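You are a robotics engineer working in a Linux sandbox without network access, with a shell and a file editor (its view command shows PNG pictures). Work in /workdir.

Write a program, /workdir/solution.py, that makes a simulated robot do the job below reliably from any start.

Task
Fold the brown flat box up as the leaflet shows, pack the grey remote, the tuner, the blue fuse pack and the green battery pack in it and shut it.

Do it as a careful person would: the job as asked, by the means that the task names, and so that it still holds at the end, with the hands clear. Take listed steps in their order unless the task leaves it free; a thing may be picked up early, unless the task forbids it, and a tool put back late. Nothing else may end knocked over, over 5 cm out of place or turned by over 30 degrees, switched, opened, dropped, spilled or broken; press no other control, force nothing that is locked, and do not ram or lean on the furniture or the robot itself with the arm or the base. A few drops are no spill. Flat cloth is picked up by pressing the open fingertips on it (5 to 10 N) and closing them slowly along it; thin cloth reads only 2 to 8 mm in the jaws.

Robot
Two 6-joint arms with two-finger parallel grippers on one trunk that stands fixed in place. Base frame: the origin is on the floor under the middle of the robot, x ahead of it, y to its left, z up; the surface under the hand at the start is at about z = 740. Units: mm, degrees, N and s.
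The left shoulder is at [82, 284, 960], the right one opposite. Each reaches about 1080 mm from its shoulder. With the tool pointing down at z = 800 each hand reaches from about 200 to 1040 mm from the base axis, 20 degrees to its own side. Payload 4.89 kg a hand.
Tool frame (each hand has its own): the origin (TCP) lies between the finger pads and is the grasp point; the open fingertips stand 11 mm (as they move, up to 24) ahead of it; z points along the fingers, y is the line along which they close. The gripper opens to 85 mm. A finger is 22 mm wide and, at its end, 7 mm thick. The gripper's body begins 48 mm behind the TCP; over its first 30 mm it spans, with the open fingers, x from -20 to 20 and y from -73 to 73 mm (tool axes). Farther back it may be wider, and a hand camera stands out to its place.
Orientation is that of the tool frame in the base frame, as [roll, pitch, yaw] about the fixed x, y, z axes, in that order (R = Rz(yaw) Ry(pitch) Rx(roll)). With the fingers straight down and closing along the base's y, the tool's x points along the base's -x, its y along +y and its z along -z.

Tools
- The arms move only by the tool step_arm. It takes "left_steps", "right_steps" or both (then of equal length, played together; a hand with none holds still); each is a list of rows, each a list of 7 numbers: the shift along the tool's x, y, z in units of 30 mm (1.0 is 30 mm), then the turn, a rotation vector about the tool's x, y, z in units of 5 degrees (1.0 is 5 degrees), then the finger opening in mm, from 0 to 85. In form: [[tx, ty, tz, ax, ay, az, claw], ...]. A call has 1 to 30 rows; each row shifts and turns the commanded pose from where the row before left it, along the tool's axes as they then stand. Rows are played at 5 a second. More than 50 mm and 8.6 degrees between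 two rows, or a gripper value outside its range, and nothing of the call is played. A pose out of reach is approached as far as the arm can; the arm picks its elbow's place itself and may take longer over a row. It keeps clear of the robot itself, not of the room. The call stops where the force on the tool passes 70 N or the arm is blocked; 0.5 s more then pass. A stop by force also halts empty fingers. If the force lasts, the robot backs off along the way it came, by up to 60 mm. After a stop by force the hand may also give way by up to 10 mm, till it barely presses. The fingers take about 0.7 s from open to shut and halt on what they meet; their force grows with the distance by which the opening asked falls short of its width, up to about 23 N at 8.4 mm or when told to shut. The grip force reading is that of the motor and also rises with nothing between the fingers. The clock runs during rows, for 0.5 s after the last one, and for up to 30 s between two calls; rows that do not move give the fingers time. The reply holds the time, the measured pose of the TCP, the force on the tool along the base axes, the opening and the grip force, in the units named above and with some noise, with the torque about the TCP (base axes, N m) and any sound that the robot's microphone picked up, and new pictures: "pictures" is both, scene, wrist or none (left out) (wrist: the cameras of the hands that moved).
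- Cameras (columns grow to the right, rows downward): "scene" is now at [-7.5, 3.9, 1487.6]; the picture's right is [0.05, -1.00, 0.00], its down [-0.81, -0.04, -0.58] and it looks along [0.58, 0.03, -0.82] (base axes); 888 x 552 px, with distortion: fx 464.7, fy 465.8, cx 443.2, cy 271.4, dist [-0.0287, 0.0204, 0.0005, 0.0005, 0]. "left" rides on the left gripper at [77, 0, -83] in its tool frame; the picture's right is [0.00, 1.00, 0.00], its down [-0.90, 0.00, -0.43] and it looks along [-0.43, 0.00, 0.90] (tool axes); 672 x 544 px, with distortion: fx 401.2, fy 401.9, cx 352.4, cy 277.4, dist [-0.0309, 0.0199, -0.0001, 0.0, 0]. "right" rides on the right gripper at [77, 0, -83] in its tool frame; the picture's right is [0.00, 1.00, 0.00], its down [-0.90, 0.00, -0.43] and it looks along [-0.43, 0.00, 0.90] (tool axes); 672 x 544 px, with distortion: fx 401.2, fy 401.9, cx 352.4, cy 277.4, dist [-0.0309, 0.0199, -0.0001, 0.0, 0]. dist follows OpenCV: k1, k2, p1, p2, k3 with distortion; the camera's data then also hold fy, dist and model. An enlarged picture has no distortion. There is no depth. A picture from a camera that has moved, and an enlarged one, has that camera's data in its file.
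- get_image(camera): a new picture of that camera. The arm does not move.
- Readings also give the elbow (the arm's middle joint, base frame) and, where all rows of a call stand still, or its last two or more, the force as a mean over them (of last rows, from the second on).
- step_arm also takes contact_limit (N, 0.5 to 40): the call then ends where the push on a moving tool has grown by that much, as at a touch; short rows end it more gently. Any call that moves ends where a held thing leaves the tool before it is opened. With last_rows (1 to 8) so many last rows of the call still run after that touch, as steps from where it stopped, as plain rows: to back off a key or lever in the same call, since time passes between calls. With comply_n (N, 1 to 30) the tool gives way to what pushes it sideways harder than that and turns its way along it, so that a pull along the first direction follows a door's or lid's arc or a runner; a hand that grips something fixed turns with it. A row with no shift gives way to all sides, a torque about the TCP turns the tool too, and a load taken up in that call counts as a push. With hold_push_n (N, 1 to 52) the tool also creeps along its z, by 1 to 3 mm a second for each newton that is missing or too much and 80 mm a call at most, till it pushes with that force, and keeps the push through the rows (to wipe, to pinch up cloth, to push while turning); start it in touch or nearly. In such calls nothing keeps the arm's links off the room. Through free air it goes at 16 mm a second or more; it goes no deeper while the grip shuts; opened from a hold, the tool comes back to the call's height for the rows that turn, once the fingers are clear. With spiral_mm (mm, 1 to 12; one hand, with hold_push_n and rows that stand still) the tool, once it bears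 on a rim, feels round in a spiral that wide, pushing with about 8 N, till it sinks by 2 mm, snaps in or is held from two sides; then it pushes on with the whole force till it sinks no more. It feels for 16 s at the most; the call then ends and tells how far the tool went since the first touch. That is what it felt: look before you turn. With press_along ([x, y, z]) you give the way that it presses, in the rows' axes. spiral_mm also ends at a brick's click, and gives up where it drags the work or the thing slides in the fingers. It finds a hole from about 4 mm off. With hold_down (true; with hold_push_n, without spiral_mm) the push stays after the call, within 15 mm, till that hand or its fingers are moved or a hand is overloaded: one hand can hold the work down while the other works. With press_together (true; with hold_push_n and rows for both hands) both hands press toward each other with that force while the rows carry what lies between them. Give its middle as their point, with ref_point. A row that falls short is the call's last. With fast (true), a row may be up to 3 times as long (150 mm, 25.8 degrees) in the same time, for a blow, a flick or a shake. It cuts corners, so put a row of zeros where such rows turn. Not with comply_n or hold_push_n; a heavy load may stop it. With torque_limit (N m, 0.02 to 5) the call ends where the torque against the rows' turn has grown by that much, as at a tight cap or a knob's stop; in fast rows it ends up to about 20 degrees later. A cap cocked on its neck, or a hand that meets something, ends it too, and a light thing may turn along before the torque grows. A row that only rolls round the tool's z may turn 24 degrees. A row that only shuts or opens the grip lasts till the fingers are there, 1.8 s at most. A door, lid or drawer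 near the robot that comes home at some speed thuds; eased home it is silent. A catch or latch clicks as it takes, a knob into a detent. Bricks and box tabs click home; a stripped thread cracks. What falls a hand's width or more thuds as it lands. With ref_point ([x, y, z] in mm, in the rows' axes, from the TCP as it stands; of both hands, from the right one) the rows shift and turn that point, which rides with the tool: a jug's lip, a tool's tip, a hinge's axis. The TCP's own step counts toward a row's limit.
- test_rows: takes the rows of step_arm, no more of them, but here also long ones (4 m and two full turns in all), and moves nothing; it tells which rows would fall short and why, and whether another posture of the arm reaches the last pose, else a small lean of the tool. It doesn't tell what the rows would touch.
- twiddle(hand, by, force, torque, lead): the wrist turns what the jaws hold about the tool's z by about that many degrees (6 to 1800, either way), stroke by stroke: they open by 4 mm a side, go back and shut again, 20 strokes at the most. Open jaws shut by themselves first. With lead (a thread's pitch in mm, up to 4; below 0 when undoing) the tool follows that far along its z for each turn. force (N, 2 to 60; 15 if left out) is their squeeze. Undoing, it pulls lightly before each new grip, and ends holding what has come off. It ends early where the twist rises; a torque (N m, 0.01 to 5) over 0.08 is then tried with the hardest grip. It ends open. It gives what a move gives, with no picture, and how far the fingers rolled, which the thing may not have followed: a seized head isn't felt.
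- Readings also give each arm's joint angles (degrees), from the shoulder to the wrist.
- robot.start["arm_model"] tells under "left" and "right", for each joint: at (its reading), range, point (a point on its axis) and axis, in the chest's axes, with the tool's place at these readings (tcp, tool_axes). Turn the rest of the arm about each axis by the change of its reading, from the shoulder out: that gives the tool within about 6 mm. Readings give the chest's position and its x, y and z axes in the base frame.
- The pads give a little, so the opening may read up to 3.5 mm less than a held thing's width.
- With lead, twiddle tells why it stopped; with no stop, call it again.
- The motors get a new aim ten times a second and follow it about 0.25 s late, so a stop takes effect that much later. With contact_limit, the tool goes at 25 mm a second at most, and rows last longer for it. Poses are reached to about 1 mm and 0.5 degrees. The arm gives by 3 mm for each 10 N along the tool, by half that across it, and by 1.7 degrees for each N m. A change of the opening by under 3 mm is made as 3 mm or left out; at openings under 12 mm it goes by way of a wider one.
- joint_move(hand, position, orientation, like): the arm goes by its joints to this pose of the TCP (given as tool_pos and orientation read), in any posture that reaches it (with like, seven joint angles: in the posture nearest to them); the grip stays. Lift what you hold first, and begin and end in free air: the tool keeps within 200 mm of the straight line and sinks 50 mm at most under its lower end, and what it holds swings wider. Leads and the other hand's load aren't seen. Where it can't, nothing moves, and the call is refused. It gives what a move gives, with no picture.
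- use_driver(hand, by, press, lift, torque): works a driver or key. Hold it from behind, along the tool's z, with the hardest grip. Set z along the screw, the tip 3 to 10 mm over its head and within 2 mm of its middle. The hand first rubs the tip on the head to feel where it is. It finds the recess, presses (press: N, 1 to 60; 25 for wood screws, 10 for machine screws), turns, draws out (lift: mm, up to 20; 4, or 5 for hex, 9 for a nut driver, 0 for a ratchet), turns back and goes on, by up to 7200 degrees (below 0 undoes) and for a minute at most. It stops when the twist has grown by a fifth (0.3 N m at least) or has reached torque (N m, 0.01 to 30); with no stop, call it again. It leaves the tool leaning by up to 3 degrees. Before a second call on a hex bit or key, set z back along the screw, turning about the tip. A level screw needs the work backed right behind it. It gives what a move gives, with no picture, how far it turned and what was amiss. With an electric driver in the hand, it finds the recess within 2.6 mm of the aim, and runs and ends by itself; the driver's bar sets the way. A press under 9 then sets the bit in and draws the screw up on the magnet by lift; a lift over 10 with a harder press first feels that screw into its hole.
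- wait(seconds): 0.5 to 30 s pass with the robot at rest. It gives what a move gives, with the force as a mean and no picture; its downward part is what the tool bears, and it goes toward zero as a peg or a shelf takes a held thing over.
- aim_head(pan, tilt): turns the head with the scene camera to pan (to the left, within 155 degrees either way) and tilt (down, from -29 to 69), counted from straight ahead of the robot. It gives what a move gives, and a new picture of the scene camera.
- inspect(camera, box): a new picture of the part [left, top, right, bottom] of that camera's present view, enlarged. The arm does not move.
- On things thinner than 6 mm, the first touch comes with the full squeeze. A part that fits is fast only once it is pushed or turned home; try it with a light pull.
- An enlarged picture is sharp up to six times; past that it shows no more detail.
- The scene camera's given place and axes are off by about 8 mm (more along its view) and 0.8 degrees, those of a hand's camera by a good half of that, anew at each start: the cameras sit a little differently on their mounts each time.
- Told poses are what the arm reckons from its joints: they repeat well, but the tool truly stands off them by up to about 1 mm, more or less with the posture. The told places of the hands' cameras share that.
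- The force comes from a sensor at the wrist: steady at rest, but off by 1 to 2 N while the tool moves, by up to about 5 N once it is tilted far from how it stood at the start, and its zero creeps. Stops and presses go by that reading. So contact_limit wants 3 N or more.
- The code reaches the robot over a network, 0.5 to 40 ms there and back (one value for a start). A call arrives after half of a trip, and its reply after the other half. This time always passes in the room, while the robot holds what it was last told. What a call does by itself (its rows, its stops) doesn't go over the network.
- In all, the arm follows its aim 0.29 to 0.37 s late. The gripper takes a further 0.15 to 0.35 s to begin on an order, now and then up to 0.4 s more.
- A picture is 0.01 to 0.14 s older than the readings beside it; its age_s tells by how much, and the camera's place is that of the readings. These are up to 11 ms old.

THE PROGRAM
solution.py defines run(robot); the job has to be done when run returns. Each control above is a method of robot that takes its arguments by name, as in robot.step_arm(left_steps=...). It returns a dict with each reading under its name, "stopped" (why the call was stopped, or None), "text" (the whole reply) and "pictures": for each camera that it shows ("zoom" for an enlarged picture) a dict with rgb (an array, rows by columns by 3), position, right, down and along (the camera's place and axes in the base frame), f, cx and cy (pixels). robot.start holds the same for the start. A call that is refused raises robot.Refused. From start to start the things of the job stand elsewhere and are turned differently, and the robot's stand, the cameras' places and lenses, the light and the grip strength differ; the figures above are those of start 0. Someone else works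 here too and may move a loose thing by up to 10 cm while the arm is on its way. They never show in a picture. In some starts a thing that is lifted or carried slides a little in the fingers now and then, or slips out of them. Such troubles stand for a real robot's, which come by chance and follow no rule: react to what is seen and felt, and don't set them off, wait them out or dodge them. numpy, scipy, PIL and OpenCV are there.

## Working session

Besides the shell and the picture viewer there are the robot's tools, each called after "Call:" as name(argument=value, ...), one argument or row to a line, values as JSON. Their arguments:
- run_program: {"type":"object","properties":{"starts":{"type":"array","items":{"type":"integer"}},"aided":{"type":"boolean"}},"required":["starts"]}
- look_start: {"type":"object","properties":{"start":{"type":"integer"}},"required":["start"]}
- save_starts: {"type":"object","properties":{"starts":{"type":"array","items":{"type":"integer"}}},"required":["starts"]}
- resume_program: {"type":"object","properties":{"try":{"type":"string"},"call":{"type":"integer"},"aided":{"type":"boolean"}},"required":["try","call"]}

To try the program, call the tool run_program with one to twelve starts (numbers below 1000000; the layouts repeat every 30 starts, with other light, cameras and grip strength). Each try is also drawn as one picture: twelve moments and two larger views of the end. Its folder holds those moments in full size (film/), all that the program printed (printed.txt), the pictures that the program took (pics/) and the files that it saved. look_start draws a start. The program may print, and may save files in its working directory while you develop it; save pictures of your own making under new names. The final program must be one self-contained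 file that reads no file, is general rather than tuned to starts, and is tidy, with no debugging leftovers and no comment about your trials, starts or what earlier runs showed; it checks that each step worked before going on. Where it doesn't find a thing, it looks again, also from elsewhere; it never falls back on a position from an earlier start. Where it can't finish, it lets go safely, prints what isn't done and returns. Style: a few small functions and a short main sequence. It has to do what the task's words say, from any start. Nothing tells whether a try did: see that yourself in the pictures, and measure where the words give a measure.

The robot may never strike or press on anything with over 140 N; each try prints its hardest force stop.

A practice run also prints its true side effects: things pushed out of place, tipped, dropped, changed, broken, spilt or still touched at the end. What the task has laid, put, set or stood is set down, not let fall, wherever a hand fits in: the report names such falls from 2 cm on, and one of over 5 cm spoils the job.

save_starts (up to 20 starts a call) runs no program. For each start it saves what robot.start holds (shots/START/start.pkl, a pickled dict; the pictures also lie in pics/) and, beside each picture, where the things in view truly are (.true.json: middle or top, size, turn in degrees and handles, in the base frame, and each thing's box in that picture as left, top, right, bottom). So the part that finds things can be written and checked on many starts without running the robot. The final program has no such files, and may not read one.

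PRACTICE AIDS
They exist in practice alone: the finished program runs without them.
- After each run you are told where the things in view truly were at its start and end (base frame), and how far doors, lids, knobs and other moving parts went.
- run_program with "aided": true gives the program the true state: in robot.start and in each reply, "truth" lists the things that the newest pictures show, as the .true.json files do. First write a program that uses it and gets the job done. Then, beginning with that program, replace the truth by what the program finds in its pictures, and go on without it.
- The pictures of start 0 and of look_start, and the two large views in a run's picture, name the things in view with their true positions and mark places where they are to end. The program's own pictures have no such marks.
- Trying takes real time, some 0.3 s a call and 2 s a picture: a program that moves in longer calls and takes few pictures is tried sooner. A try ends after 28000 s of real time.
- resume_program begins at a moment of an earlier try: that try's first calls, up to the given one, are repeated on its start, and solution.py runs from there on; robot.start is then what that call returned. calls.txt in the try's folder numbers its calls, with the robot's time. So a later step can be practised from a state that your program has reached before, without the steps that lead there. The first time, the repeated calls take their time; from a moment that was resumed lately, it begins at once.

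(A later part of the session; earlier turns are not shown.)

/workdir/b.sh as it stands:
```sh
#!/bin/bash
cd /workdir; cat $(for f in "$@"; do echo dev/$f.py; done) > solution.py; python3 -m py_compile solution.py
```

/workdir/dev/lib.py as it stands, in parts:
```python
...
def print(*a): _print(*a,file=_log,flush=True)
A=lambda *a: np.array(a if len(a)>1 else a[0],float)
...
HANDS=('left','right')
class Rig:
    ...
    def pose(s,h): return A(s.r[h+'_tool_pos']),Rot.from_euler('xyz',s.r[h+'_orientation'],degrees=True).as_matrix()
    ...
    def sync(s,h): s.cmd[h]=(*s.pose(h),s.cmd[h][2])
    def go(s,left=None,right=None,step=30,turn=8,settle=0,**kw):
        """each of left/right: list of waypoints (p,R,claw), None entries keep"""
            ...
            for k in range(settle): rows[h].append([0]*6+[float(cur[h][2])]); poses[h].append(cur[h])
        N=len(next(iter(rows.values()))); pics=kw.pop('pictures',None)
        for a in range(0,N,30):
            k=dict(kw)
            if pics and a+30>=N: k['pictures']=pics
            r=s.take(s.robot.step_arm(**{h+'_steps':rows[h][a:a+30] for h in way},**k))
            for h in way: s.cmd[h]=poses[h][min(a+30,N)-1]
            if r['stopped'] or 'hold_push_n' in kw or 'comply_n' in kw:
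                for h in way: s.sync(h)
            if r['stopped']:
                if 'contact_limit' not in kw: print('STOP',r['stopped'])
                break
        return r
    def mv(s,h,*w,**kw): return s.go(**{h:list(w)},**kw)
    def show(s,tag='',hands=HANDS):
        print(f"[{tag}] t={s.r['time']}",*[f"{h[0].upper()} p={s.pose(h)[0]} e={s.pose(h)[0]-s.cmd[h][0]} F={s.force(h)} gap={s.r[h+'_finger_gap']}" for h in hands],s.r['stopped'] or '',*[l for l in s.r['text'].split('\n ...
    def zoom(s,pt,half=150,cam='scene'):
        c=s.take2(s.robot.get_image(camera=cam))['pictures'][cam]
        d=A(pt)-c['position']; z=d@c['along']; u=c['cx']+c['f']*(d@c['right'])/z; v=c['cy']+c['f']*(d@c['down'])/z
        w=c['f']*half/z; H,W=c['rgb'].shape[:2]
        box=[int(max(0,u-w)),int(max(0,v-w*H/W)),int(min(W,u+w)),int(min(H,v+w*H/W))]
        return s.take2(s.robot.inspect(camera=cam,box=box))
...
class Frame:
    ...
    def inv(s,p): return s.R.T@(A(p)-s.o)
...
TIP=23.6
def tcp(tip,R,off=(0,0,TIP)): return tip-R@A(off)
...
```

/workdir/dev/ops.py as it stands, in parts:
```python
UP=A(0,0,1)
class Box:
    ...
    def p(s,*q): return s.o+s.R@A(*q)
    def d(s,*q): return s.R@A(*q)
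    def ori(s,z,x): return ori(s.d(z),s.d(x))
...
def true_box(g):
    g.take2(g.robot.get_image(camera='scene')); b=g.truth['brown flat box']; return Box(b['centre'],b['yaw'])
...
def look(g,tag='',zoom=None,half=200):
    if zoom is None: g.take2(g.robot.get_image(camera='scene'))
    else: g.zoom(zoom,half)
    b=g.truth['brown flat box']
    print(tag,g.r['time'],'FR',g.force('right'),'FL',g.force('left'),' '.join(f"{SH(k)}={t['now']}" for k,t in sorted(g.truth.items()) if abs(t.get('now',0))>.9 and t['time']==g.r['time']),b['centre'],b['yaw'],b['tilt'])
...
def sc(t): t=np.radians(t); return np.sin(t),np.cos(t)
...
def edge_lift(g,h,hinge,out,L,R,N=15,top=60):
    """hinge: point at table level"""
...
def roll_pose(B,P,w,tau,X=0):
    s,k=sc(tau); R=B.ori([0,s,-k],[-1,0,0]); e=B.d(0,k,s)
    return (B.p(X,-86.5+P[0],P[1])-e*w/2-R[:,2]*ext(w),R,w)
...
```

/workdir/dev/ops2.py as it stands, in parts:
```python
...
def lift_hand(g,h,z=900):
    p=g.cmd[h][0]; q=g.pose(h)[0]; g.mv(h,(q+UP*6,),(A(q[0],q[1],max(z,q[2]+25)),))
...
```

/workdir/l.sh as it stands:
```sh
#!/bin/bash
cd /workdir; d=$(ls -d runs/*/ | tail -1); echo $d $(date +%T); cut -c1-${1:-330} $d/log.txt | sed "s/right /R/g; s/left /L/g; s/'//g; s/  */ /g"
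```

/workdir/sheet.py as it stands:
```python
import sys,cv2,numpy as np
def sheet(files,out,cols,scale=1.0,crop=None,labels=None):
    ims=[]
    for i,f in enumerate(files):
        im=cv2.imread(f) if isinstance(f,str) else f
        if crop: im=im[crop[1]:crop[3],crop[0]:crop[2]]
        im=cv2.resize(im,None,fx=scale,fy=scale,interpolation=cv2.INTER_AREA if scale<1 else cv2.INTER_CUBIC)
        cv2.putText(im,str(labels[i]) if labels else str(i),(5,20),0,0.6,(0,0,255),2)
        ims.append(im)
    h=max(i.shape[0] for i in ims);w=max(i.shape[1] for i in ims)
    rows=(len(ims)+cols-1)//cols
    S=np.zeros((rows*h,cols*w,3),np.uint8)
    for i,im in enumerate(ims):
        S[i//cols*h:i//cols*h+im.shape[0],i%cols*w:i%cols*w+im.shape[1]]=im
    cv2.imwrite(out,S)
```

Call:
resume_program(
  try="017_start0",
  call=63,
  aided=true,
)

```text
start 0: the program ran to its end; ended at 194 s after 52 calls; force stops 0; side effects: flat box is still touched; picture: runs/020_start0/film.png
truly, at the start (base frame, mm): brown flat box middle [499.0, -30.0, 741.0], turned 4.0 degrees; grey remote middle [445.0, -311.0, 749.0], turned -52.0 degrees; brown flat box inside top [499.0, -28.0, 743.0], turned 4.0 degrees; tuner middle [598.0, -258.0, 748.0], turned -133.0 degrees; blue fuse pack middle [585.0, 486.0, 751.0], turned -156.0 degrees; green battery pack middle [593.0, 410.0, 749.0], turned -44.0 degrees; brown flat box wall top middle [509.0, -168.0, 741.0], turned to -0.0 degrees (shut 90.0, open 0.0); brown flat box inner wall middle [511.0, -194.0, 741.0], turned to -0.0 degrees (shut 90.0, open 0.0); brown flat box front wall middle [507.0, -140.0, 741.0], turned to -0.0 degrees (shut 90.0, open 0.0); brown flat box right front ear middle [632.0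, -133.0, 741.0], turned to -0.0 degrees (shut 90.0, open 0.0); brown flat box left front ear middle [382.0, -151.0, 741.0], turned to -0.0 degrees (shut 90.0, open 0.0); brown flat box right side middle [624.0, -20.0, 741.0], turned to 0.0 degrees (shut 90.0, open 0.0); brown flat box right lid wing middle [598.0, 198.0, 741.0], turned to 0.0 degrees (shut 90.0, open 0.0); brown flat box lid flap middle [475.0, 287.0, 741.0], turned to 0.0 degrees (shut 90.0, open 0.0); brown flat box left side middle [373.0, -39.0, 741.0], turned to 0.0 degrees (shut 90.0, open 0.0); brown flat box back wall middle [491.0, 81.0, 741.0], turned to -0.0 degrees (shut 90.0, open 0.0)
truly, at the end (base frame, mm): brown flat box middle [497.0, -30.0, 741.0], turned 4.0 degrees; grey remote middle [445.0, -311.0, 749.0], turned -52.0 degrees; brown flat box inside top [497.0, -29.0, 743.0], turned 4.0 degrees; tuner middle [598.0, -258.0, 748.0], turned -133.0 degrees; blue fuse pack middle [585.0, 486.0, 751.0], turned -156.0 degrees; green battery pack middle [593.0, 410.0, 749.0], turned -44.0 degrees; brown flat box back wall middle [489.0, 80.0, 741.0], turned to 0.0 degrees (shut 90.0, open 0.0); brown flat box right back ear middle [568.0, 64.0, 767.0], turned to 77.1 degrees (shut 90.0, open 0.0); brown flat box left back ear middle [415.0, 54.0, 766.0], turned to 76.1 degrees (shut 90.0, open 0.0); brown flat box right side middle [600.0, -23.0, 766.0], turned to 86.3 degrees (shut 90.0, open 0.0); brown flat box left side middle [396.0, -38.0, 766.0], turned to 88.9 degrees (shut 90.0, open 0.0); brown flat box inner wall middle [507.0, -164.0, 774.0], turned to 92.7 degrees (shut 90.0, open 0.0); brown flat box right front ear middle [578.0, -114.0, 767.0], turned to 78.0 degrees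 (shut 90.0, open 0.0); brown flat box left front ear middle [431.0, -125.0, 766.0], turned to 77.2 degrees (shut 90.0, open 0.0); brown flat box front wall middle [505.0, -141.0, 746.0], turned to 9.6 degrees (shut 90.0, open 0.0); brown flat box wall top middle [507.0, -167.0, 750.0], turned to 3.5 degrees (shut 90.0, open 0.0)
truly, parts that move: brown flat box wall top turns from 90 (shut) to 0 (open) degrees: -0 at the start, -0 to 14.8 on the way, 3.5 at the end; brown flat box inner wall turns from 90 (shut) to 0 (open) degrees: -0 at the start, -0 to 154.8 on the way, 92.7 at the end; brown flat box front wall turns from 90 (shut) to 0 (open) degrees: -0 at the start, -0.1 to 39.6 on the way, 9.6 at the end; brown flat box right front ear turns from 90 (shut) to 0 (open) degrees: -0 at the start, -0 to 101 on the way, 78 at the end; brown flat box left front ear turns from 90 (shut) to 0 (open) degrees: -0 at the start, -0 to 100.7 on the way, 77.2 at the end; brown flat box right side turns from 90 (shut) to 0 (open) degrees: 0 at the start, 0 to 90.6 on the way, 86.3 at the end; brown flat box right lid wing turns from 90 (shut) to 0 (open) degrees: 0 at the start, 0 to 0 on the way, 0 at the end; brown flat box lid flap turns from 90 (shut) to 0 (open) degrees: 0 at the start, 0 to 0 on the way, 0 at the end
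```

```bash
cd /workdir; ./l.sh 330 | sed 's/.baea=[0-9.]* //g'; python3 -c "
from sheet import sheet; import glob
f=sorted(glob.glob('runs/020*/pics/*zoom.png'))[-4:]; print(f); sheet(f,'pics/a.png',2,0.7)"
```

```text
runs/020_start0/ 19:47:23
press L[-0.5 5.5 45.8] e [ 4.6 1.9 18.9]
card top 743.1 [-4.1 -1.7 13.2]
off -0.2 [0.5 0.4 0.2]
edge 1.2 z 0.3 f [ -0.6 -16.4 3.6] c 6.1 holder [-0.3 5.8 45.8]
lifted [ -4.2 -14.2 14.6]
curled 154.5 FR [0.3 0.4 1.1] FL [-0.5 6.8 46.3] inwa=20.9 Lfrea=77.2 Lsi=84.2 Rfrea=78.0 Rsi=81.8 [497.0, -30.0, 741.0] 4.0 0
chain 158.5 FR [ 1.3 -2.2 -0.8] FL [-0.6 6.1 45.4] frwa=14.7 inwa=40.6 Lfrea=77.2 Lsi=84.2 Rfrea=78.0 Rsi=81.8 wato=10.4 [497.0, -30.0, 741.0] 4.0 0
chain 160.8 FR [-1.4 -5. 2.5] FL [-0.5 5.9 45.6] frwa=33.7 inwa=54.4 Lfrea=77.2 Lsi=84.2 Rfrea=78.0 Rsi=81.8 wato=14.8 [497.0, -30.0, 741.0] 4.0 0
wall up 163.6 FR [ -3.5 -17.7 24.3] FL [-0.1 6.5 45.1] frwa=39.6 inwa=111.1 Lfrea=100.7 Lsi=90.7 Rfrea=101.0 Rsi=90.6 wato=14.8 [497.0, -30.0, 741.0] 4.0 0
front lifted 165.6 FR [0.4 0.2 0. ] FL [-0.2 6.3 45.3] frwa=12.2 inwa=59.0 Lfrea=78.9 Lsi=89.9 Rfrea=78.0 Rsi=87.4 wato=3.5 [497.0, -30.0, 741.0] 4.0 0
raised 170.8 FR [-0.6 -0.1 0.1] FL [-0.5 5.5 46.1] frwa=17.8 inwa=72.9 Lfrea=77.2 Lsi=88.3 Rfrea=78.0 Rsi=87.4 wato=4.7 [497.0, -30.0, 741.0] 4.0 0
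90 173.4 FR [-0.1 -0.3 2.6] FL [-0.5 5.6 45.2] frwa=22.5 inwa=138.4 Lfrea=87.0 Lsi=89.4 Rfrea=87.0 Rsi=88.1 wato=11.6 [497.0, -30.0, 741.0] 4.0 0
a105 w=44.9 gap=43.9 [] 176.0 FR [ 0.2 -0.3 1.9] FL [-0.5 5.5 46. ] frwa=17.3 inwa=145.4 Lfrea=85.3 Lsi=89.3 Rfrea=85.3 Rsi=87.7 wato=10.7 [497.0, -30.0, 741.0] 4.0 0
a120 w=40.9 gap=40.9 [] 178.6 FR [-1.7 -0.4 1.9] FL [-0.7 5.6 45.8] frwa=12.6 inwa=151.2 Lfrea=84.1 Lsi=89.3 Rfrea=84.1 Rsi=87.4 wato=10.4 [497.0, -30.0, 741.0] 4.0 0
a135 w=34.9 gap=34.7 [] 180.9 FR [0.8 0.9 2.2] FL [-0.3 5.5 45.8] frwa=12.8 inwa=154.0 Lfrea=84.3 Lsi=89.2 Rfrea=84.3 Rsi=87.3 wato=10.2 [497.0, -30.0, 741.0] 4.0 0
a150 w=27.7 gap=28.4 [] 183.3 FR [0.8 0.1 3. ] FL [-0.9 5. 45.6] frwa=12.6 inwa=154.7 Lfrea=84.3 Lsi=89.1 Rfrea=84.3 Rsi=87.1 wato=11.1 [497.0, -30.0, 741.0] 4.0 0
a160 w=22.3 gap=22.3 [] 185.4 FR [-0.9 -0.3 2.7] FL [-0.6 5.2 45.8] frwa=11.8 inwa=154.7 Lfrea=84.1 Lsi=89.1 Rfrea=84.1 Rsi=86.9 wato=11.5 [497.0, -30.0, 741.0] 4.0 0
a170 w=16.7 gap=17.3 [] 187.8 FR [ 1. -0.6 3.1] FL [-0.8 5. 46.1] frwa=12.0 inwa=154.6 Lfrea=84.2 Lsi=89.0 Rfrea=84.2 Rsi=86.7 wato=12.0 [497.0, -30.0, 741.0] 4.0 0
a180 w=8.0 gap=7.9 [] 190.2 FR [ 1.2 -0.3 2.1] FL [-0.9 4.9 46. ] frwa=12.5 inwa=151.4 Lfrea=83.7 Lsi=88.9 Rfrea=83.7 Rsi=86.3 wato=7.4 [497.0, -30.0, 741.0] 4.0 0
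rolled 193.5 FR [ 0.1 -0.1 -0.2] FL [-0.5 4.9 45.6] frwa=9.6 inwa=92.7 Lfrea=77.2 Lsi=88.9 Rfrea=78.0 Rsi=86.3 wato=3.5 [497.0, -30.0, 741.0] 4.0 0
['runs/020_start0/pics/104_zoom.png', 'runs/020_start0/pics/110_zoom.png', 'runs/020_start0/pics/113_zoom.png', 'runs/020_start0/pics/138_zoom.png']
```

```bash
cd /workdir; sed -n '1,200p' runs/020_start0/calls.txt | sed -n '60,80p' | tr '\n' ';'; head -3 runs/020_start0/calls.txt
cat > dev/e7.py <<'EOF'
def run(robot):
    g=Rig(robot); B=true_box(g); F,L=B.F,B.L
    g.cmd[L]=(g.pose(L)[0]-A(4,.5,19.2),g.cmd[L][1],0); g.cmd[F]=(*g.cmd[F][:2],0)
    h=B.F; out=B.d(0,-1,0); R=B.ori([0,0,-1],[0,-1,0])
    edge_lift(g,h,B.p(0,-138,0),out,48,R,B.L)
    def at(u,z): return (tcp(B.p(0,-86.5-u-11,z),R),)
    g.mv(h,at(106,30),at(106,4)); g.mv(h,*[at(*q) for q in ((97,4),(91,16),(83,31),(72,45),(55,61),(37,68))],step=6)
    for a in (72,84,96,108,116,124,132):
        s,k=sc(a); g.mv(h,at(76*k,76*s),step=6); look(g,f'a{a}')
    look(g,'end',B.p(0,-70,30),130)
    g.mv(h,at(-30,90),at(0,120)); look(g,'rest',B.p(0,-70,30),130)
EOF
./b.sh lib ops ops2 e7
```

```text
60 137.0 s step_arm;61 138.3 s step_arm;62 138.3 s get_image;63 138.3 s inspect;64 138.4 s get_image;65 142.1 s step_arm;66 143.1 s step_arm;67 144.6 s step_arm;68 146.7 s step_arm;69 148.3 s step_arm;70 149.4 s step_arm;71 153.2 s step_arm;72 154.5 s step_arm;73 154.5 s get_image;74 155.6 s step_arm;75 158.5 s step_arm;76 158.5 s get_image;77 160.8 s step_arm;78 160.8 s get_image;79 163.6 s step_arm;80 163.6 s get_image;1 0.1 s get_image
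2 3.6 s step_arm
3 4.6 s step_arm
```

Call:
resume_program(
  try="017_start0",
  call=63,
  aided=true,
)

```text
start 0: the program ran to its end; ended at 171 s after 31 calls; force stops 0; side effects: flat box is still touched; picture: runs/021_start0/film.png
truly, at the start (base frame, mm): brown flat box middle [499.0, -30.0, 741.0], turned 4.0 degrees; grey remote middle [445.0, -311.0, 749.0], turned -52.0 degrees; brown flat box inside top [499.0, -28.0, 743.0], turned 4.0 degrees; tuner middle [598.0, -258.0, 748.0], turned -133.0 degrees; blue fuse pack middle [585.0, 486.0, 751.0], turned -156.0 degrees; green battery pack middle [593.0, 410.0, 749.0], turned -44.0 degrees; brown flat box wall top middle [509.0, -168.0, 741.0], turned to -0.0 degrees (shut 90.0, open 0.0); brown flat box inner wall middle [511.0, -194.0, 741.0], turned to -0.0 degrees (shut 90.0, open 0.0); brown flat box front wall middle [507.0, -140.0, 741.0], turned to -0.0 degrees (shut 90.0, open 0.0); brown flat box right front ear middle [632.0, -133.0, 741.0], turned to -0.0 degrees (shut 90.0, open 0.0); brown flat box left front ear middle [382.0, -151.0, 741.0], turned to -0.0 degrees (shut 90.0, open 0.0); brown flat box right side middle [624.0, -20.0, 741.0], turned to 0.0 degrees (shut 90.0, open 0.0); brown flat box right lid wing middle [598.0, 198.0, 741.0], turned to 0.0 degrees (shut 90.0, open 0.0); brown flat box lid flap middle [475.0, 287.0, 741.0], turned to 0.0 degrees (shut 90.0, open 0.0); brown flat box left side middle [373.0, -39.0, 741.0], turned to 0.0 degrees (shut 90.0, open 0.0); brown flat box back wall middle [491.0, 81.0, 741.0], turned to -0.0 degrees (shut 90.0, open 0.0)
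truly, at the end (base frame, mm): brown flat box middle [497.0, -30.0, 741.0], turned 4.0 degrees; grey remote middle [445.0, -311.0, 749.0], turned -52.0 degrees; brown flat box inside top [497.0, -28.0, 743.0], turned 4.0 degrees; tuner middle [598.0, -258.0, 748.0], turned -133.0 degrees; blue fuse pack middle [585.0, 486.0, 751.0], turned -156.0 degrees; green battery pack middle [593.0, 410.0, 749.0], turned -44.0 degrees; brown flat box back wall middle [490.0, 80.0, 741.0], turned to 0.0 degrees (shut 90.0, open 0.0); brown flat box inner wall middle [506.0, -155.0, 806.0], turned to 35.5 degrees (shut 90.0, open 0.0); brown flat box right back ear middle [571.0, 65.0, 770.0], turned to 77.1 degrees (shut 90.0, open 0.0); brown flat box left back ear middle [412.0, 54.0, 769.0], turned to 76.1 degrees (shut 90.0, open 0.0); brown flat box wall top middle [506.0, -151.0, 780.0], turned to 1.1 degrees (shut 90.0, open 0.0); brown flat box right side middle [603.0, -23.0, 765.0], turned to 80.1 degrees (shut 90.0, open 0.0); brown flat box left side middle [393.0, -38.0, 765.0], turned to 81.5 degrees (shut 90.0, open 0.0); brown flat box front wall middle [505.0, -133.0, 760.0], turned to 48.3 degrees (shut 90.0, open 0.0); brown flat box right front ear middle [581.0, -113.0, 770.0], turned to 78.5 degrees (shut 90.0, open 0.0); brown flat box left front ear middle [427.0, -124.0, 770.0], turned to 79.7 degrees (shut 90.0, open 0.0)
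truly, parts that move: brown flat box wall top turns from 90 (shut) to 0 (open) degrees: -0 at the start, -0.2 to 14.1 on the way, 1.1 at the end; brown flat box inner wall turns from 90 (shut) to 0 (open) degrees: -0 at the start, -0 to 74.2 on the way, 35.5 at the end; brown flat box front wall turns from 90 (shut) to 0 (open) degrees: -0 at the start, -0.1 to 92.5 on the way, 48.3 at the end; brown flat box right front ear turns from 90 (shut) to 0 (open) degrees: -0 at the start, -0 to 104.3 on the way, 78.5 at the end; brown flat box left front ear turns from 90 (shut) to 0 (open) degrees: -0 at the start, -0 to 107.1 on the way, 79.7 at the end; brown flat box right side turns from 90 (shut) to 0 (open) degrees: 0 at the start, 0 to 81.8 on the way, 80.1 at the end; brown flat box right lid wing turns from 90 (shut) to 0 (open) degrees: 0 at the start, 0 to 0 on the way, 0 at the end; brown flat box lid flap turns from 90 (shut) to 0 (open) degrees: 0 at the start, 0 to 0 on the way, 0 at the end
```

```bash
cd /workdir; ./l.sh 330 | sed 's/.baea=[0-9.]* //g'; python3 -c "
from sheet import sheet; import glob
f=sorted(glob.glob('runs/021*/pics/*zoom.png'))[-2:]; print(f); sheet(f,'pics/a.png',2,0.7)"
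```

```text
runs/021_start0/ 19:49:36
press L[-0.9 5.9 48.1] e [ 4.6 2.6 19.8]
card top 743.1 [-0.8 -0.7 10.2]
off 0.2 [0.5 0.1 0.5]
edge 0.9 z 0.2 f [ -0.5 -16.8 3.7] c 5.3 holder [-1.3 6.4 48. ]
lifted [ -4.8 -13.6 15. ]
a72 162.3 FR [ 2. -3.7 3.5] FL [-0.8 6.1 48.3] frwa=46.2 inwa=53.1 Lfrea=79.5 Lsi=82.1 Rfrea=78.7 Rsi=81.2 wato=13.2 [497.0, -30.0, 741.0] 4.0 0
a84 163.6 FR [-1.3 -2.7 4.1] FL [-1.2 6.2 48. ] frwa=58.6 inwa=54.3 Lfrea=82.8 Lsi=81.6 Rfrea=81.9 Rsi=80.2 wato=12.8 [497.0, -30.0, 741.0] 4.0 0
a96 164.9 FR [-0.8 -1.7 3.2] FL [-1. 6.3 48.1] frwa=71.2 inwa=54.9 Lfrea=85.7 Lsi=81.6 Rfrea=85.3 Rsi=80.2 wato=12.7 [497.0, -30.0, 741.0] 4.0 0
a108 166.2 FR [-0.6 -0.9 3.5] FL [-1.1 6.2 48. ] frwa=83.8 inwa=54.8 Lfrea=88.4 Lsi=81.6 Rfrea=88.2 Rsi=80.2 wato=11.8 [497.0, -30.0, 741.0] 4.0 0
a116 167.3 FR [ 1.1 -2. 3.8] FL [-0.8 6.4 48.4] frwa=91.0 inwa=55.0 Lfrea=93.8 Lsi=81.6 Rfrea=93.2 Rsi=80.2 wato=12.5 [497.0, -30.0, 741.0] 4.0 0
a124 168.4 FR [ 0.8 -2.8 3.9] FL [-1.2 6.1 48.4] frwa=92.5 inwa=64.3 Lfrea=107.1 Lsi=81.5 Rfrea=104.3 Rsi=80.1 wato=14.1 [497.0, -30.0, 741.0] 4.0 0
a132 169.5 FR [ 0.2 -2.7 4. ] FL [-1.2 6. 48.2] frwa=92.4 inwa=74.2 Lfrea=105.8 Lsi=81.5 Rfrea=103.1 Rsi=80.1 wato=13.6 [497.0, -30.0, 741.0] 4.0 0
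end 169.5 FR [ 0.2 -2.7 4. ] FL [-1.2 6. 48.2] frwa=92.4 inwa=74.2 Lfrea=105.8 Lsi=81.5 Rfrea=103.1 Rsi=80.1 wato=13.6 [497.0, -30.0, 741.0] 4.0 0
rest 171.0 FR [ 0.6 -0.1 -0.2] FL [-0.8 6.6 48.2] frwa=48.3 inwa=35.5 Lfrea=79.7 Lsi=81.5 Rfrea=78.5 Rsi=80.1 wato=1.1 [497.0, -30.0, 741.0] 4.0 0
['runs/021_start0/pics/114_zoom.png', 'runs/021_start0/pics/117_zoom.png']
```

```bash
cd /workdir; tail -3 runs/021_start0/calls.txt
cat >> dev/ops2.py <<'EOF'
def chain_point(t1,t2,t3,r):
    a=np.radians(np.cumsum([t1,t2,t3])); l=A(48,7,r)
    return A(-l@np.cos(a)-1.5*np.sin(a[2]),1.5+l@np.sin(a)-1.5*np.cos(a[2]))
def roll(g,B,dbg=False):
    F=B.F; tau=30; w=47; r=27; st,kt=sc(tau)
    def pose(t1,t2,t3,tau=30,w=47):
        P=chain_point(t1,t2,t3,r)
        if t1+t2+t3+tau<180: P=P-7*A(sc(tau)[1],sc(tau)[0])
        return roll_pose(B,P,w,tau)
    p=pose(35,0,30)
    g.mv(F,(p[0]+UP*50,p[1],w),p,*[pose(*q) for q in ((48,1,35),(56,3,44),(65,6,52),(77,9,60),(90,12,68))],step=10)
    if dbg: look(g,'raised',B.p(0,-80,40),150)
    for t2,t3,tau in ((14,80,30),(14,92,27),(14,106,23),(14,121,18),(14,136,13),(30,130,9),(50,120,4),(70,110,0)):
        P=chain_point(90,t2,t3,r); w1=(P[0]+2)/sc(tau)[1]
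        if tau==0: w1=8
        if w-w1<3: w1=w
        q=roll_pose(B,P,w1,tau)
        g.mv(F,(q[0],q[1],w),step=6,turn=3); g.mv(F,(None,None,w1),settle=1); w=w1
        if dbg: look(g,f'a{t2+t3} w={w1:.1f} gap={g.r[F+"_finger_gap"]} {[l for l in g.r["text"].split(chr(10)) if "click" in l]}')
    g.mv(F,(g.cmd[F][0]-UP*8,),step=2,settle=1); look(g,f'drag {[l for l in g.r["text"].split(chr(10)) if "click" in l]}',B.p(0,-80,30),130)
EOF
cat > dev/e7.py <<'EOF'
def run(robot):
    g=Rig(robot); B=true_box(g); F,L=B.F,B.L
    g.cmd[L]=(g.pose(L)[0]-A(4,.5,19.2),g.cmd[L][1],0); g.cmd[F]=(*g.cmd[F][:2],0)
    g.mv(F,(g.cmd[F][0]+B.d(0,-50,10),))
    roll(g,B,True)
    g.mv(F,(None,None,30),settle=2); lift_hand(g,F); look(g,'rolled',B.p(0,-30,20))
EOF
./b.sh lib ops ops2 e7
```

```text
92 171.0 s step_arm
93 171.0 s get_image
94 171.0 s inspect
```

Call:
resume_program(
  try="021_start0",
  call=92,
  aided=true,
)

```text
start 0: the program ran to its end; ended at 210 s after 36 calls; force stops 0; side effects: flat box is still touched; picture: runs/022_start0/film.png
truly, at the start (base frame, mm): brown flat box middle [499.0, -30.0, 741.0], turned 4.0 degrees; grey remote middle [445.0, -311.0, 749.0], turned -52.0 degrees; brown flat box inside top [499.0, -28.0, 743.0], turned 4.0 degrees; tuner middle [598.0, -258.0, 748.0], turned -133.0 degrees; blue fuse pack middle [585.0, 486.0, 751.0], turned -156.0 degrees; green battery pack middle [593.0, 410.0, 749.0], turned -44.0 degrees; brown flat box wall top middle [509.0, -168.0, 741.0], turned to -0.0 degrees (shut 90.0, open 0.0); brown flat box inner wall middle [511.0, -194.0, 741.0], turned to -0.0 degrees (shut 90.0, open 0.0); brown flat box front wall middle [507.0, -140.0, 741.0], turned to -0.0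 degrees (shut 90.0, open 0.0); brown flat box right front ear middle [632.0, -133.0, 741.0], turned to -0.0 degrees (shut 90.0, open 0.0); brown flat box left front ear middle [382.0, -151.0, 741.0], turned to -0.0 degrees (shut 90.0, open 0.0); brown flat box right side middle [624.0, -20.0, 741.0], turned to 0.0 degrees (shut 90.0, open 0.0); brown flat box right lid wing middle [598.0, 198.0, 741.0], turned to 0.0 degrees (shut 90.0, open 0.0); brown flat box lid flap middle [475.0, 287.0, 741.0], turned to 0.0 degrees (shut 90.0, open 0.0); brown flat box left side middle [373.0, -39.0, 741.0], turned to 0.0 degrees (shut 90.0, open 0.0); brown flat box back wall middle [491.0, 81.0, 741.0], turned to -0.0 degrees (shut 90.0, open 0.0)
truly, at the end (base frame, mm): brown flat box middle [498.0, -38.0, 741.0], turned 4.0 degrees; grey remote middle [445.0, -311.0, 749.0], turned -52.0 degrees; brown flat box inside top [498.0, -36.0, 743.0], turned 4.0 degrees; tuner middle [598.0, -258.0, 748.0], turned -133.0 degrees; blue fuse pack middle [585.0, 486.0, 751.0], turned -156.0 degrees; green battery pack middle [593.0, 410.0, 749.0], turned -44.0 degrees; brown flat box back wall middle [491.0, 72.0, 742.0], turned to 0.0 degrees (shut 90.0, open 0.0); brown flat box right back ear middle [568.0, 56.0, 767.0], turned to 76.9 degrees (shut 90.0, open 0.0); brown flat box left back ear middle [416.0, 46.0, 767.0], turned to 75.9 degrees (shut 90.0, open 0.0); brown flat box inner wall middle [505.0, -136.0, 798.0], turned to 74.5 degrees (shut 90.0, open 0.0); brown flat box right side middle [601.0, -31.0, 766.0], turned to 87.1 degrees (shut 90.0, open 0.0); brown flat box left side middle [396.0, -45.0, 766.0], turned to 87.4 degrees (shut 90.0, open 0.0); brown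 flat box wall top middle [506.0, -155.0, 782.0], turned to 21.9 degrees (shut 90.0, open 0.0); brown flat box front wall middle [505.0, -140.0, 760.0], turned to 51.4 degrees (shut 90.0, open 0.0); brown flat box right front ear middle [578.0, -119.0, 767.0], turned to 85.0 degrees (shut 90.0, open 0.0); brown flat box left front ear middle [431.0, -129.0, 767.0], turned to 85.3 degrees (shut 90.0, open 0.0)
truly, parts that move: brown flat box wall top turns from 90 (shut) to 0 (open) degrees: -0 at the start, -0.2 to 47.5 on the way, 21.9 at the end; brown flat box inner wall turns from 90 (shut) to 0 (open) degrees: -0 at the start, -0 to 126.1 on the way, 74.5 at the end; brown flat box front wall turns from 90 (shut) to 0 (open) degrees: -0 at the start, -0.1 to 92.5 on the way, 51.4 at the end; brown flat box right front ear turns from 90 (shut) to 0 (open) degrees: -0 at the start, -0 to 104.3 on the way, 85 at the end; brown flat box left front ear turns from 90 (shut) to 0 (open) degrees: -0 at the start, -0 to 107.1 on the way, 85.3 at the end; brown flat box right side turns from 90 (shut) to 0 (open) degrees: 0 at the start, 0 to 87.4 on the way, 87.1 at the end; brown flat box right lid wing turns from 90 (shut) to 0 (open) degrees: 0 at the start, 0 to 0 on the way, 0 at the end; brown flat box lid flap turns from 90 (shut) to 0 (open) degrees: 0 at the start, 0 to 0 on the way, 0 at the end
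```

```bash
cd /workdir; ./l.sh 330 | sed 's/.baea=[0-9.]* //g'; python3 -c "
from sheet import sheet; import glob
f=sorted(glob.glob('runs/022*/pics/*zoom.png'))[-3:]; print(f); sheet(f,'pics/a.png',2,0.7)"
```

```text
runs/022_start0/ 19:53:42
raised 178.5 FR [-0.9 -1.1 3.9] FL [-1. 5.4 48.3] frwa=92.5 inwa=58.6 Lfrea=105.7 Lsi=81.1 Rfrea=103.0 Rsi=79.6 wato=9.3 [497.0, -30.0, 741.0] 4.0 0
a94 w=35.5 gap=38.9 [] 182.4 FR [-3.9 -1.1 6.8] FL [-0.6 5.8 48.2] frwa=90.8 inwa=74.7 Lfrea=92.0 Lsi=81.1 Rfrea=91.8 Rsi=79.6 wato=11.7 [497.0, -30.0, 741.0] 4.0 0
a106 w=35.5 gap=39.2 [] 184.4 FR [-3.5 1. 8.2] FL [-0.6 5.2 48.2] frwa=90.8 inwa=87.6 Lfrea=92.0 Lsi=81.1 Rfrea=91.8 Rsi=79.7 wato=12.1 [497.0, -30.0, 741.0] 4.0 0
a120 w=30.2 gap=35.6 [] 188.0 FR [-4.2 0.8 14.2] FL [-0.4 4.9 47.9] frwa=89.7 inwa=102.3 Lfrea=89.9 Lsi=81.3 Rfrea=89.9 Rsi=81.3 wato=11.0 [498.0, -30.0, 741.0] 4.0 0
STOP stopped in row 1 (Rhand): the held thing Lthe tool; the commanded pose is now the measured one
a135 w=25.1 gap=30.4 [] 190.2 FR [-3.4 -1.7 7.7] FL [-3. 0.9 5.1] frwa=90.6 inwa=107.6 Lfrea=90.9 Lsi=82.2 Rfrea=90.9 Rsi=82.2 wato=10.1 [498.0, -30.0, 741.0] 4.0 0
a150 w=19.0 gap=26.5 [] 194.3 FR [-6.5 2.7 25.3] FL [-1. 0.1 4. ] frwa=89.5 inwa=115.9 Lfrea=89.5 Lsi=84.6 Rfrea=89.5 Rsi=84.6 wato=23.3 [498.0, -30.0, 741.0] 4.0 0
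STOP stopped in row 2 (Rhand): the held thing Lthe tool; the commanded pose is now the measured one
a160 w=19.0 gap=20.9 [] 196.9 FR [-0.4 1.9 2.3] FL [-0.2 -0.7 0.9] frwa=89.5 inwa=118.7 Lfrea=89.6 Lsi=85.6 Rfrea=89.6 Rsi=85.6 wato=24.4 [498.0, -30.0, 741.0] 4.0 0
STOP stopped in row 2 (Rhand): the held thing Lthe tool; the commanded pose is now the measured one
a170 w=13.6 gap=18.7 [] 200.8 FR [ 0.4 -0.4 -0.2] FL [-0.7 -0.4 0.9] frwa=90.4 inwa=126.1 Lfrea=89.9 Lsi=86.4 Rfrea=89.9 Rsi=86.4 wato=22.7 [498.0, -33.0, 741.0] 4.0 0
a180 w=8.0 gap=16.0 [] 203.3 FR [ 0.7 -1.7 11.7] FL [-0.5 -0.3 0.9] frwa=90.5 inwa=126.1 Lfrea=89.9 Lsi=86.8 Rfrea=89.9 Rsi=86.8 wato=31.5 [498.0, -33.0, 741.0] 4.0 0
drag [] 205.7 FR [ 0.4 -7.6 17.5] FL [-0.6 -0.2 0.8] frwa=90.5 inwa=122.7 Lfrea=89.9 Lsi=87.3 Rfrea=89.9 Rsi=87.3 wato=47.5 [498.0, -33.0, 741.0] 4.0 0
rolled 209.5 FR [ 0.3 0. -0.1] FL [-0.4 0.6 1.1] frwa=51.4 inwa=74.5 Lfrea=85.3 Lsi=87.4 Rfrea=85.0 Rsi=87.1 wato=21.9 [498.0, -38.0, 741.0] 4.0 0
['runs/022_start0/pics/122_zoom.png', 'runs/022_start0/pics/149_zoom.png', 'runs/022_start0/pics/153_zoom.png']
```

View /workdir/pics/a.png

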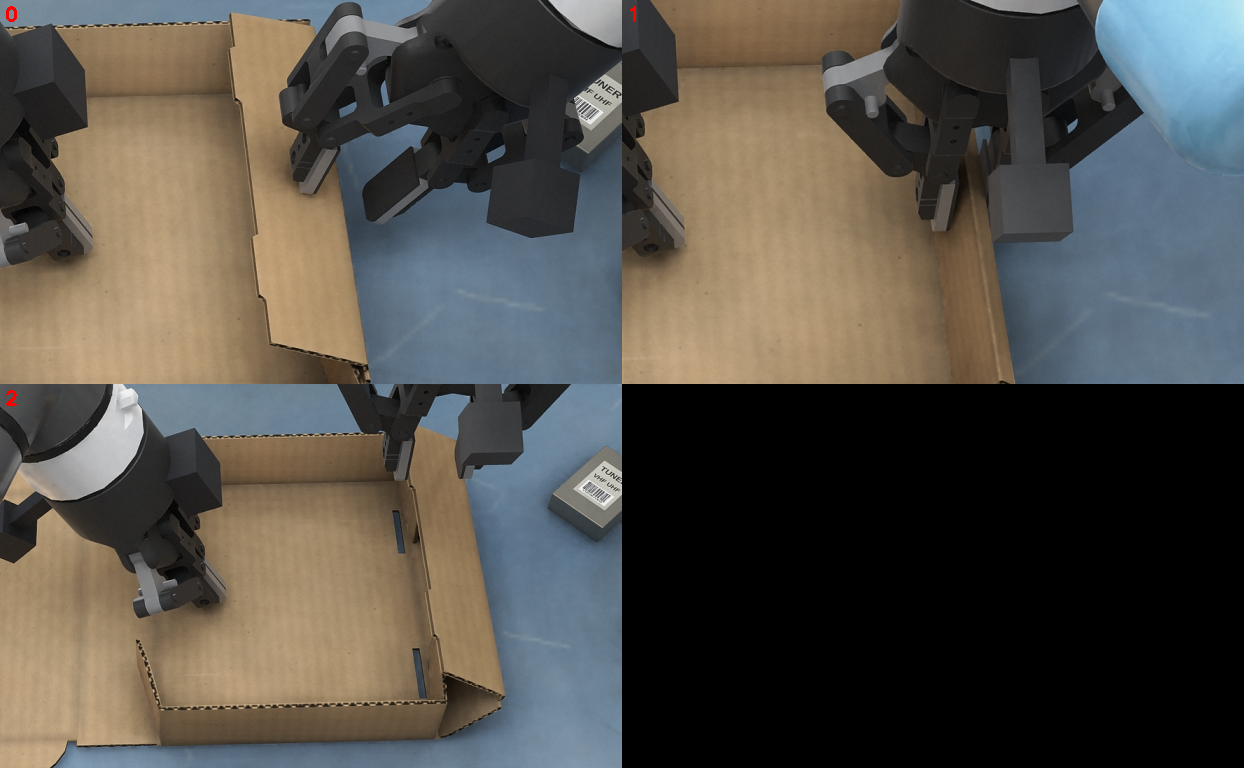

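```bash
cd /workdir; python3 - <<'EOF'
s=open('dev/lib.py').read()
s=s.replace("""                for h in way: s.sync(h)
""","""                for h in (HANDS if r['stopped'] else way): s.sync(h)
""")
s=s.replace("print('STOP',r['stopped'])","print('STOP',r['stopped'][:70])")
s=s.replace("    def mv(s,h,*w,**kw): return s.go(**{h:list(w)},**kw)","""    def mv(s,h,*w,**kw): return s.go(**{h:list(w)},**kw)
    def insist(s,h,w,**kw):
        for _ in range(4):
            r=s.mv(h,w,**kw)
            if not r['stopped']: break
    def heard(s): return [l for l in s.r['text'].split('\\n') if 'click' in l or 'thud' in l or 'crack' in l]""")
s=s.replace("        s.r=r\n","        s.r=r\n        if s.heard(): print('HEARD',r.get('time'),s.heard())\n")
open('dev/lib.py','w').write(s)
s=open('dev/ops2.py').read()
a=s.index('def roll(g')
s=s[:a]+'''def roll(g,B,dbg=False,X=-55):
    F,L=B.F,B.L; w=47; r=29
    def pose(t1,t2,t3,tau=30,w=47):
        P=chain_point(t1,t2,t3,r)
        if t1+t2+t3+tau<180: P=P-7*A(sc(tau)[1],sc(tau)[0])
        return roll_pose(B,P,w,tau,X)
    p=pose(35,0,30)
    g.mv(F,(p[0]+UP*50,p[1],w),p,*[pose(*q) for q in ((48,1,35),(56,3,44),(65,6,52),(77,9,60),(90,12,68),(90,14,80))],step=10)
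    for t2,t3,tau in ((14,92,26),(14,106,21),(14,121,15),(25,125,9),(40,125,4),(55,125,0)):
        P=chain_point(90,t2,t3,r); w1=(P[0]+4)/sc(tau)[1]
        if tau==0: w1=12
        if w-w1<3: w1=w
        q=roll_pose(B,P,w1,tau,X)
        g.insist(F,(q[0],q[1],w),step=6,turn=3); g.insist(F,(None,None,w1)); w=w1
        if dbg: look(g,f'a{t2+t3} w={w1:.1f} gap={g.r[F+"_finger_gap"]}')
    RP=B.ori([-.18,-.2,-1],[0,1,0]); top=tcp(B.p(62,-81,56),RP)
    lift_hand(g,L,840); g.mv(L,(top+UP*25,RP,0),(top+UP*4,)); look(g,'over',B.p(0,-80,40),150)
    f0=g.cmd[F][0]
    for d in (4,8,12,16,20):
        g.go(**{L:(top-UP*d,),F:(f0-UP*d*.5,)},step=3,settle=1); look(g,f'press {d} gap={g.r[F+"_finger_gap"]} z={B.inv(g.pose(L)[0])[2]-TIP:.1f}')
    look(g,'pressed',B.p(0,-80,40),150)
    g.mv(F,(None,None,30),settle=2); look(g,'opened'); lift_hand(g,L)
'''
open('dev/ops2.py','w').write(s)
EOF
./b.sh lib ops ops2 e7
```

```text
(no output)
```

Call:
resume_program(
  try="021_start0",
  call=92,
  aided=true,
)

```text
start 0: the program ran to its end; ended at 218 s after 48 calls; force stops 0; side effects: flat box front is still touched; flat box inner is still touched; picture: runs/023_start0/film.png
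truly, at the start (base frame, mm): brown flat box middle [499.0, -30.0, 741.0], turned 4.0 degrees; grey remote middle [445.0, -311.0, 749.0], turned -52.0 degrees; brown flat box inside top [499.0, -28.0, 743.0], turned 4.0 degrees; tuner middle [598.0, -258.0, 748.0], turned -133.0 degrees; blue fuse pack middle [585.0, 486.0, 751.0], turned -156.0 degrees; green battery pack middle [593.0, 410.0, 749.0], turned -44.0 degrees; brown flat box wall top middle [509.0, -168.0, 741.0], turned to -0.0 degrees (shut 90.0, open 0.0); brown flat box inner wall middle [511.0, -194.0, 741.0], turned to -0.0 degrees (shut 90.0, open 0.0); brown flat box front wall middle [507.0, -140.0, 741.0], turned to -0.0 degrees (shut 90.0, open 0.0); brown flat box right front ear middle [632.0, -133.0, 741.0], turned to -0.0 degrees (shut 90.0, open 0.0); brown flat box left front ear middle [382.0, -151.0, 741.0], turned to -0.0 degrees (shut 90.0, open 0.0); brown flat box right side middle [624.0, -20.0, 741.0], turned to 0.0 degrees (shut 90.0, open 0.0); brown flat box right lid wing middle [598.0, 198.0, 741.0], turned to 0.0 degrees (shut 90.0, open 0.0); brown flat box lid flap middle [475.0, 287.0, 741.0], turned to 0.0 degrees (shut 90.0, open 0.0); brown flat box left side middle [373.0, -39.0, 741.0], turned to 0.0 degrees (shut 90.0, open 0.0); brown flat box back wall middle [491.0, 81.0, 741.0], turned to -0.0 degrees (shut 90.0, open 0.0)
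truly, at the end (base frame, mm): brown flat box middle [494.0, -53.0, 826.0], turned 2.0 degrees; grey remote middle [445.0, -311.0, 749.0], turned -52.0 degrees; brown flat box inside top [494.0, -51.0, 827.0], turned 2.0 degrees; tuner middle [598.0, -258.0, 748.0], turned -133.0 degrees; brown flat box left front ear middle [435.0, -131.0, 885.0], turned to 89.3 degrees (shut 90.0, open 0.0); brown flat box right front ear middle [577.0, -127.0, 852.0], turned to 89.3 degrees (shut 90.0, open 0.0); brown flat box wall top middle [512.0, -126.0, 893.0], turned to 48.4 degrees (shut 90.0, open 0.0); brown flat box inner wall middle [507.0, -113.0, 874.0], turned to 95.4 degrees (shut 90.0, open 0.0); brown flat box front wall middle [506.0, -133.0, 869.0], turned to 86.3 degrees (shut 90.0, open 0.0); brown flat box left side middle [399.0, -51.0, 872.0], turned to 88.3 degrees (shut 90.0, open 0.0); brown flat box right side middle [599.0, -45.0, 826.0], turned to 88.2 degrees (shut 90.0, open 0.0); brown flat box right back ear middle [566.0, 41.0, 813.0], turned to 76.9 degrees (shut 90.0, open 0.0); brown flat box left back ear middle [418.0, 37.0, 847.0], turned to 76.0 degrees (shut 90.0, open 0.0); brown flat box back wall middle [485.0, 54.0, 802.0], turned to 1.2 degrees (shut 90.0, open 0.0); leaflet middle [818.0, 3.0, 873.0], turned -85.0 degrees; brown flat box lid middle [477.0, 158.0, 783.0], turned to 1.4 degrees (shut 90.0, open 0.0)
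truly, parts that move: brown flat box wall top turns from 90 (shut) to 0 (open) degrees: -0 at the start, -0 to 70.8 on the way, 48.4 at the end; brown flat box inner wall turns from 90 (shut) to 0 (open) degrees: -0 at the start, -0 to 125.4 on the way, 95.4 at the end; brown flat box front wall turns from 90 (shut) to 0 (open) degrees: -0 at the start, -0 to 92.5 on the way, 86.3 at the end; brown flat box right front ear turns from 90 (shut) to 0 (open) degrees: -0 at the start, -0 to 103.2 on the way, 89.3 at the end; brown flat box left front ear turns from 90 (shut) to 0 (open) degrees: -0 at the start, -0 to 105.9 on the way, 89.3 at the end; brown flat box right side turns from 90 (shut) to 0 (open) degrees: 0 at the start, 0 to 88.3 on the way, 88.2 at the end; brown flat box right lid wing turns from 90 (shut) to 0 (open) degrees: 0 at the start, 0 to 0 on the way, 0 at the end; brown flat box lid flap turns from 90 (shut) to 0 (open) degrees: 0 at the start, 0 to 0 on the way, 0 at the end
```

```bash
cd /workdir; ./l.sh 330 | sed 's/.baea=[0-9.]* //g'; python3 -c "
from sheet import sheet; import glob
f=sorted(glob.glob('runs/023*/pics/*zoom.png'))[-3:]; print(f); sheet(f,'pics/a.png',2,0.7)"
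```

```text
runs/023_start0/ 20:01:43
a106 w=37.8 gap=40.9 182.8 FR [-3.6 0.2 7.7] FL [-0.9 5.5 48.4] frwa=90.7 inwa=88.5 Lfrea=91.5 Lsi=81.1 Rfrea=91.7 Rsi=79.8 wato=12.1 [497.0, -30.0, 741.0] 4.0 0
a120 w=33.8 gap=38.9 185.8 FR [-4.3 2.9 11.2] FL [-0.6 5.1 48.1] frwa=89.3 inwa=101.9 Lfrea=89.5 Lsi=81.3 Rfrea=89.5 Rsi=81.3 wato=11.7 [497.0, -30.0, 741.0] 4.0 0
a135 w=28.2 gap=32.4 188.6 FR [-5.7 4.8 20. ] FL [-0.6 4.5 47.5] frwa=89.5 inwa=110.2 Lfrea=89.5 Lsi=82.6 Rfrea=89.5 Rsi=82.6 wato=13.6 [498.0, -30.0, 741.0] 4.0 0
STOP stopped in row 2 (Rhand): the held thing Lthe tool; the comma
STOP stopped in row 2 (Rhand): the held thing Lthe tool; the comma
a150 w=23.0 gap=31.7 194.9 FR [-4.3 1.9 18.8] FL [-0.5 0. 0.6] frwa=89.7 inwa=120.9 Lfrea=89.6 Lsi=85.4 Rfrea=89.6 Rsi=85.4 wato=22.7 [499.0, -32.0, 742.0] 4.0 0
STOP stopped in row 1 (Rhand): the held thing Lthe tool; the comma
a165 w=17.5 gap=18.7 198.7 FR [0.2 1.1 0.5] FL [-0.4 -0.2 1.2] frwa=90.4 inwa=124.7 Lfrea=89.8 Lsi=86.8 Rfrea=89.8 Rsi=86.8 wato=29.3 [499.0, -32.0, 741.0] 4.0 0
a180 w=12.0 gap=17.3 201.9 FR [1.8 2.8 6.6] FL [-0.8 -0.1 0.7] frwa=90.4 inwa=125.4 Lfrea=89.9 Lsi=87.0 Rfrea=89.9 Rsi=87.0 wato=33.6 [499.0, -35.0, 742.0] 4.0 0
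over 205.2 FR [0.4 2.5 6.2] FL [-0.6 0.1 0.7] frwa=90.4 inwa=125.0 Lfrea=89.9 Lsi=87.2 Rfrea=89.9 Rsi=87.2 wato=35.7 [498.0, -36.0, 742.0] 4.0 0
press 4 gap=15.7 z=53.6 206.7 FR [-1.4 -0.6 10.2] FL [-1.4 0.8 4.9] frwa=90.5 inwa=124.6 Lfrea=89.9 Lsi=87.3 Rfrea=89.9 Rsi=87.3 wato=38.4 [498.0, -36.0, 742.0] 4.0 0
press 8 gap=14.4 z=53.0 208.0 FR [-1.3 -1.7 11.9] FL [-5.7 2.6 13.2] frwa=90.5 inwa=123.4 Lfrea=89.9 Lsi=87.4 Rfrea=89.9 Rsi=87.4 wato=42.6 [498.0, -36.0, 742.0] 4.0 0
press 12 gap=14.0 z=52.5 209.3 FR [ 2. -2.5 9.1] FL [-7.4 3.5 20.3] frwa=90.4 inwa=122.1 Lfrea=89.9 Lsi=87.5 Rfrea=89.9 Rsi=87.5 wato=46.4 [499.0, -36.0, 742.0] 4.0 0
press 16 gap=13.7 z=52.1 210.6 FR [ 2.9 -2.8 7.1] FL [-9.2 4.7 28.7] frwa=90.3 inwa=120.6 Lfrea=89.8 Lsi=87.6 Rfrea=89.8 Rsi=87.6 wato=50.2 [499.0, -36.0, 742.0] 4.0 0
press 20 gap=12.8 z=50.4 211.8 FR [ 2.1 -4.7 4.5] FL [-8.6 8.1 33.7] frwa=89.4 inwa=103.3 Lfrea=89.6 Lsi=88.3 Rfrea=89.6 Rsi=88.3 wato=70.8 [499.0, -36.0, 742.0] 4.0 0
pressed 211.8 FR [ 2.1 -4.7 4.5] FL [-8.6 8.1 33.7] frwa=89.4 inwa=103.3 Lfrea=89.6 Lsi=88.3 Rfrea=89.6 Rsi=88.3 wato=70.8 [499.0, -36.0, 742.0] 4.0 0
opened 214.0 FR [0.4 0.3 0.7] FL [-7.6 3.6 32.8] bawa=-1.4 frwa=89.4 inwa=103.2 Lfrea=89.6 Lsi=88.3 Rfrea=89.6 Rsi=88.3 wato=70.8 [500.0, -36.0, 744.0] 4.0 2
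rolled 218.4 FR [ 0.7 0.3 -0.5] FL [-0.4 -0.2 -0.1] bawa=1.2 frwa=86.3 inwa=95.4 Lfrea=89.3 Lsi=88.3 li=1.4 Rfrea=89.3 Rsi=88.2 wato=48.4 [494.0, -53.0, 826.0] 2.0 18
['runs/023_start0/pics/148_zoom.png', 'runs/023_start0/pics/160_zoom.png', 'runs/023_start0/pics/167_zoom.png']
```

```bash
cd /workdir; tail -14 runs/023_start0/calls.txt | tr '\n' ';'
cat > dev/e7.py <<'EOF'
def run(robot):
    g=Rig(robot); B=true_box(g); F,L=B.F,B.L
    g.cmd[L]=(g.pose(L)[0]-A(1,2,14),g.cmd[L][1],0); g.cmd[F]=(g.pose(F)[0]-A(1,-1.5,2),g.cmd[F][1],12)
    for d in (3,3,2):
        g.go(**{L:(g.cmd[L][0]-UP*d,),F:(g.cmd[F][0]-UP*d*.5,)},step=3,settle=1); look(g,f'press {d} gap={g.r[F+"_finger_gap"]} z={B.inv(g.pose(L)[0])[2]-TIP:.1f}')
    g.mv(F,(None,None,0),settle=2); look(g,f'shut gap={g.r[F+"_finger_gap"]}',B.p(0,-80,40),150)
    g.mv(F,(None,None,70),settle=2); look(g,'opened'); lift_hand(g,L); look(g,'free',B.p(0,-80,40),150); lift_hand(g,F); look(g,'rolled',B.p(0,-30,20))
EOF
./b.sh lib ops ops2 e7
```

```text
127 209.3 s get_image;128 210.6 s step_arm;129 210.6 s get_image;130 211.8 s step_arm;131 211.9 s get_image;132 211.9 s get_image;133 211.9 s inspect;134 214.0 s step_arm;135 214.0 s get_image;136 215.5 s step_arm;137 216.7 s step_arm;138 218.4 s step_arm;139 218.4 s get_image;140 218.4 s inspect;
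```

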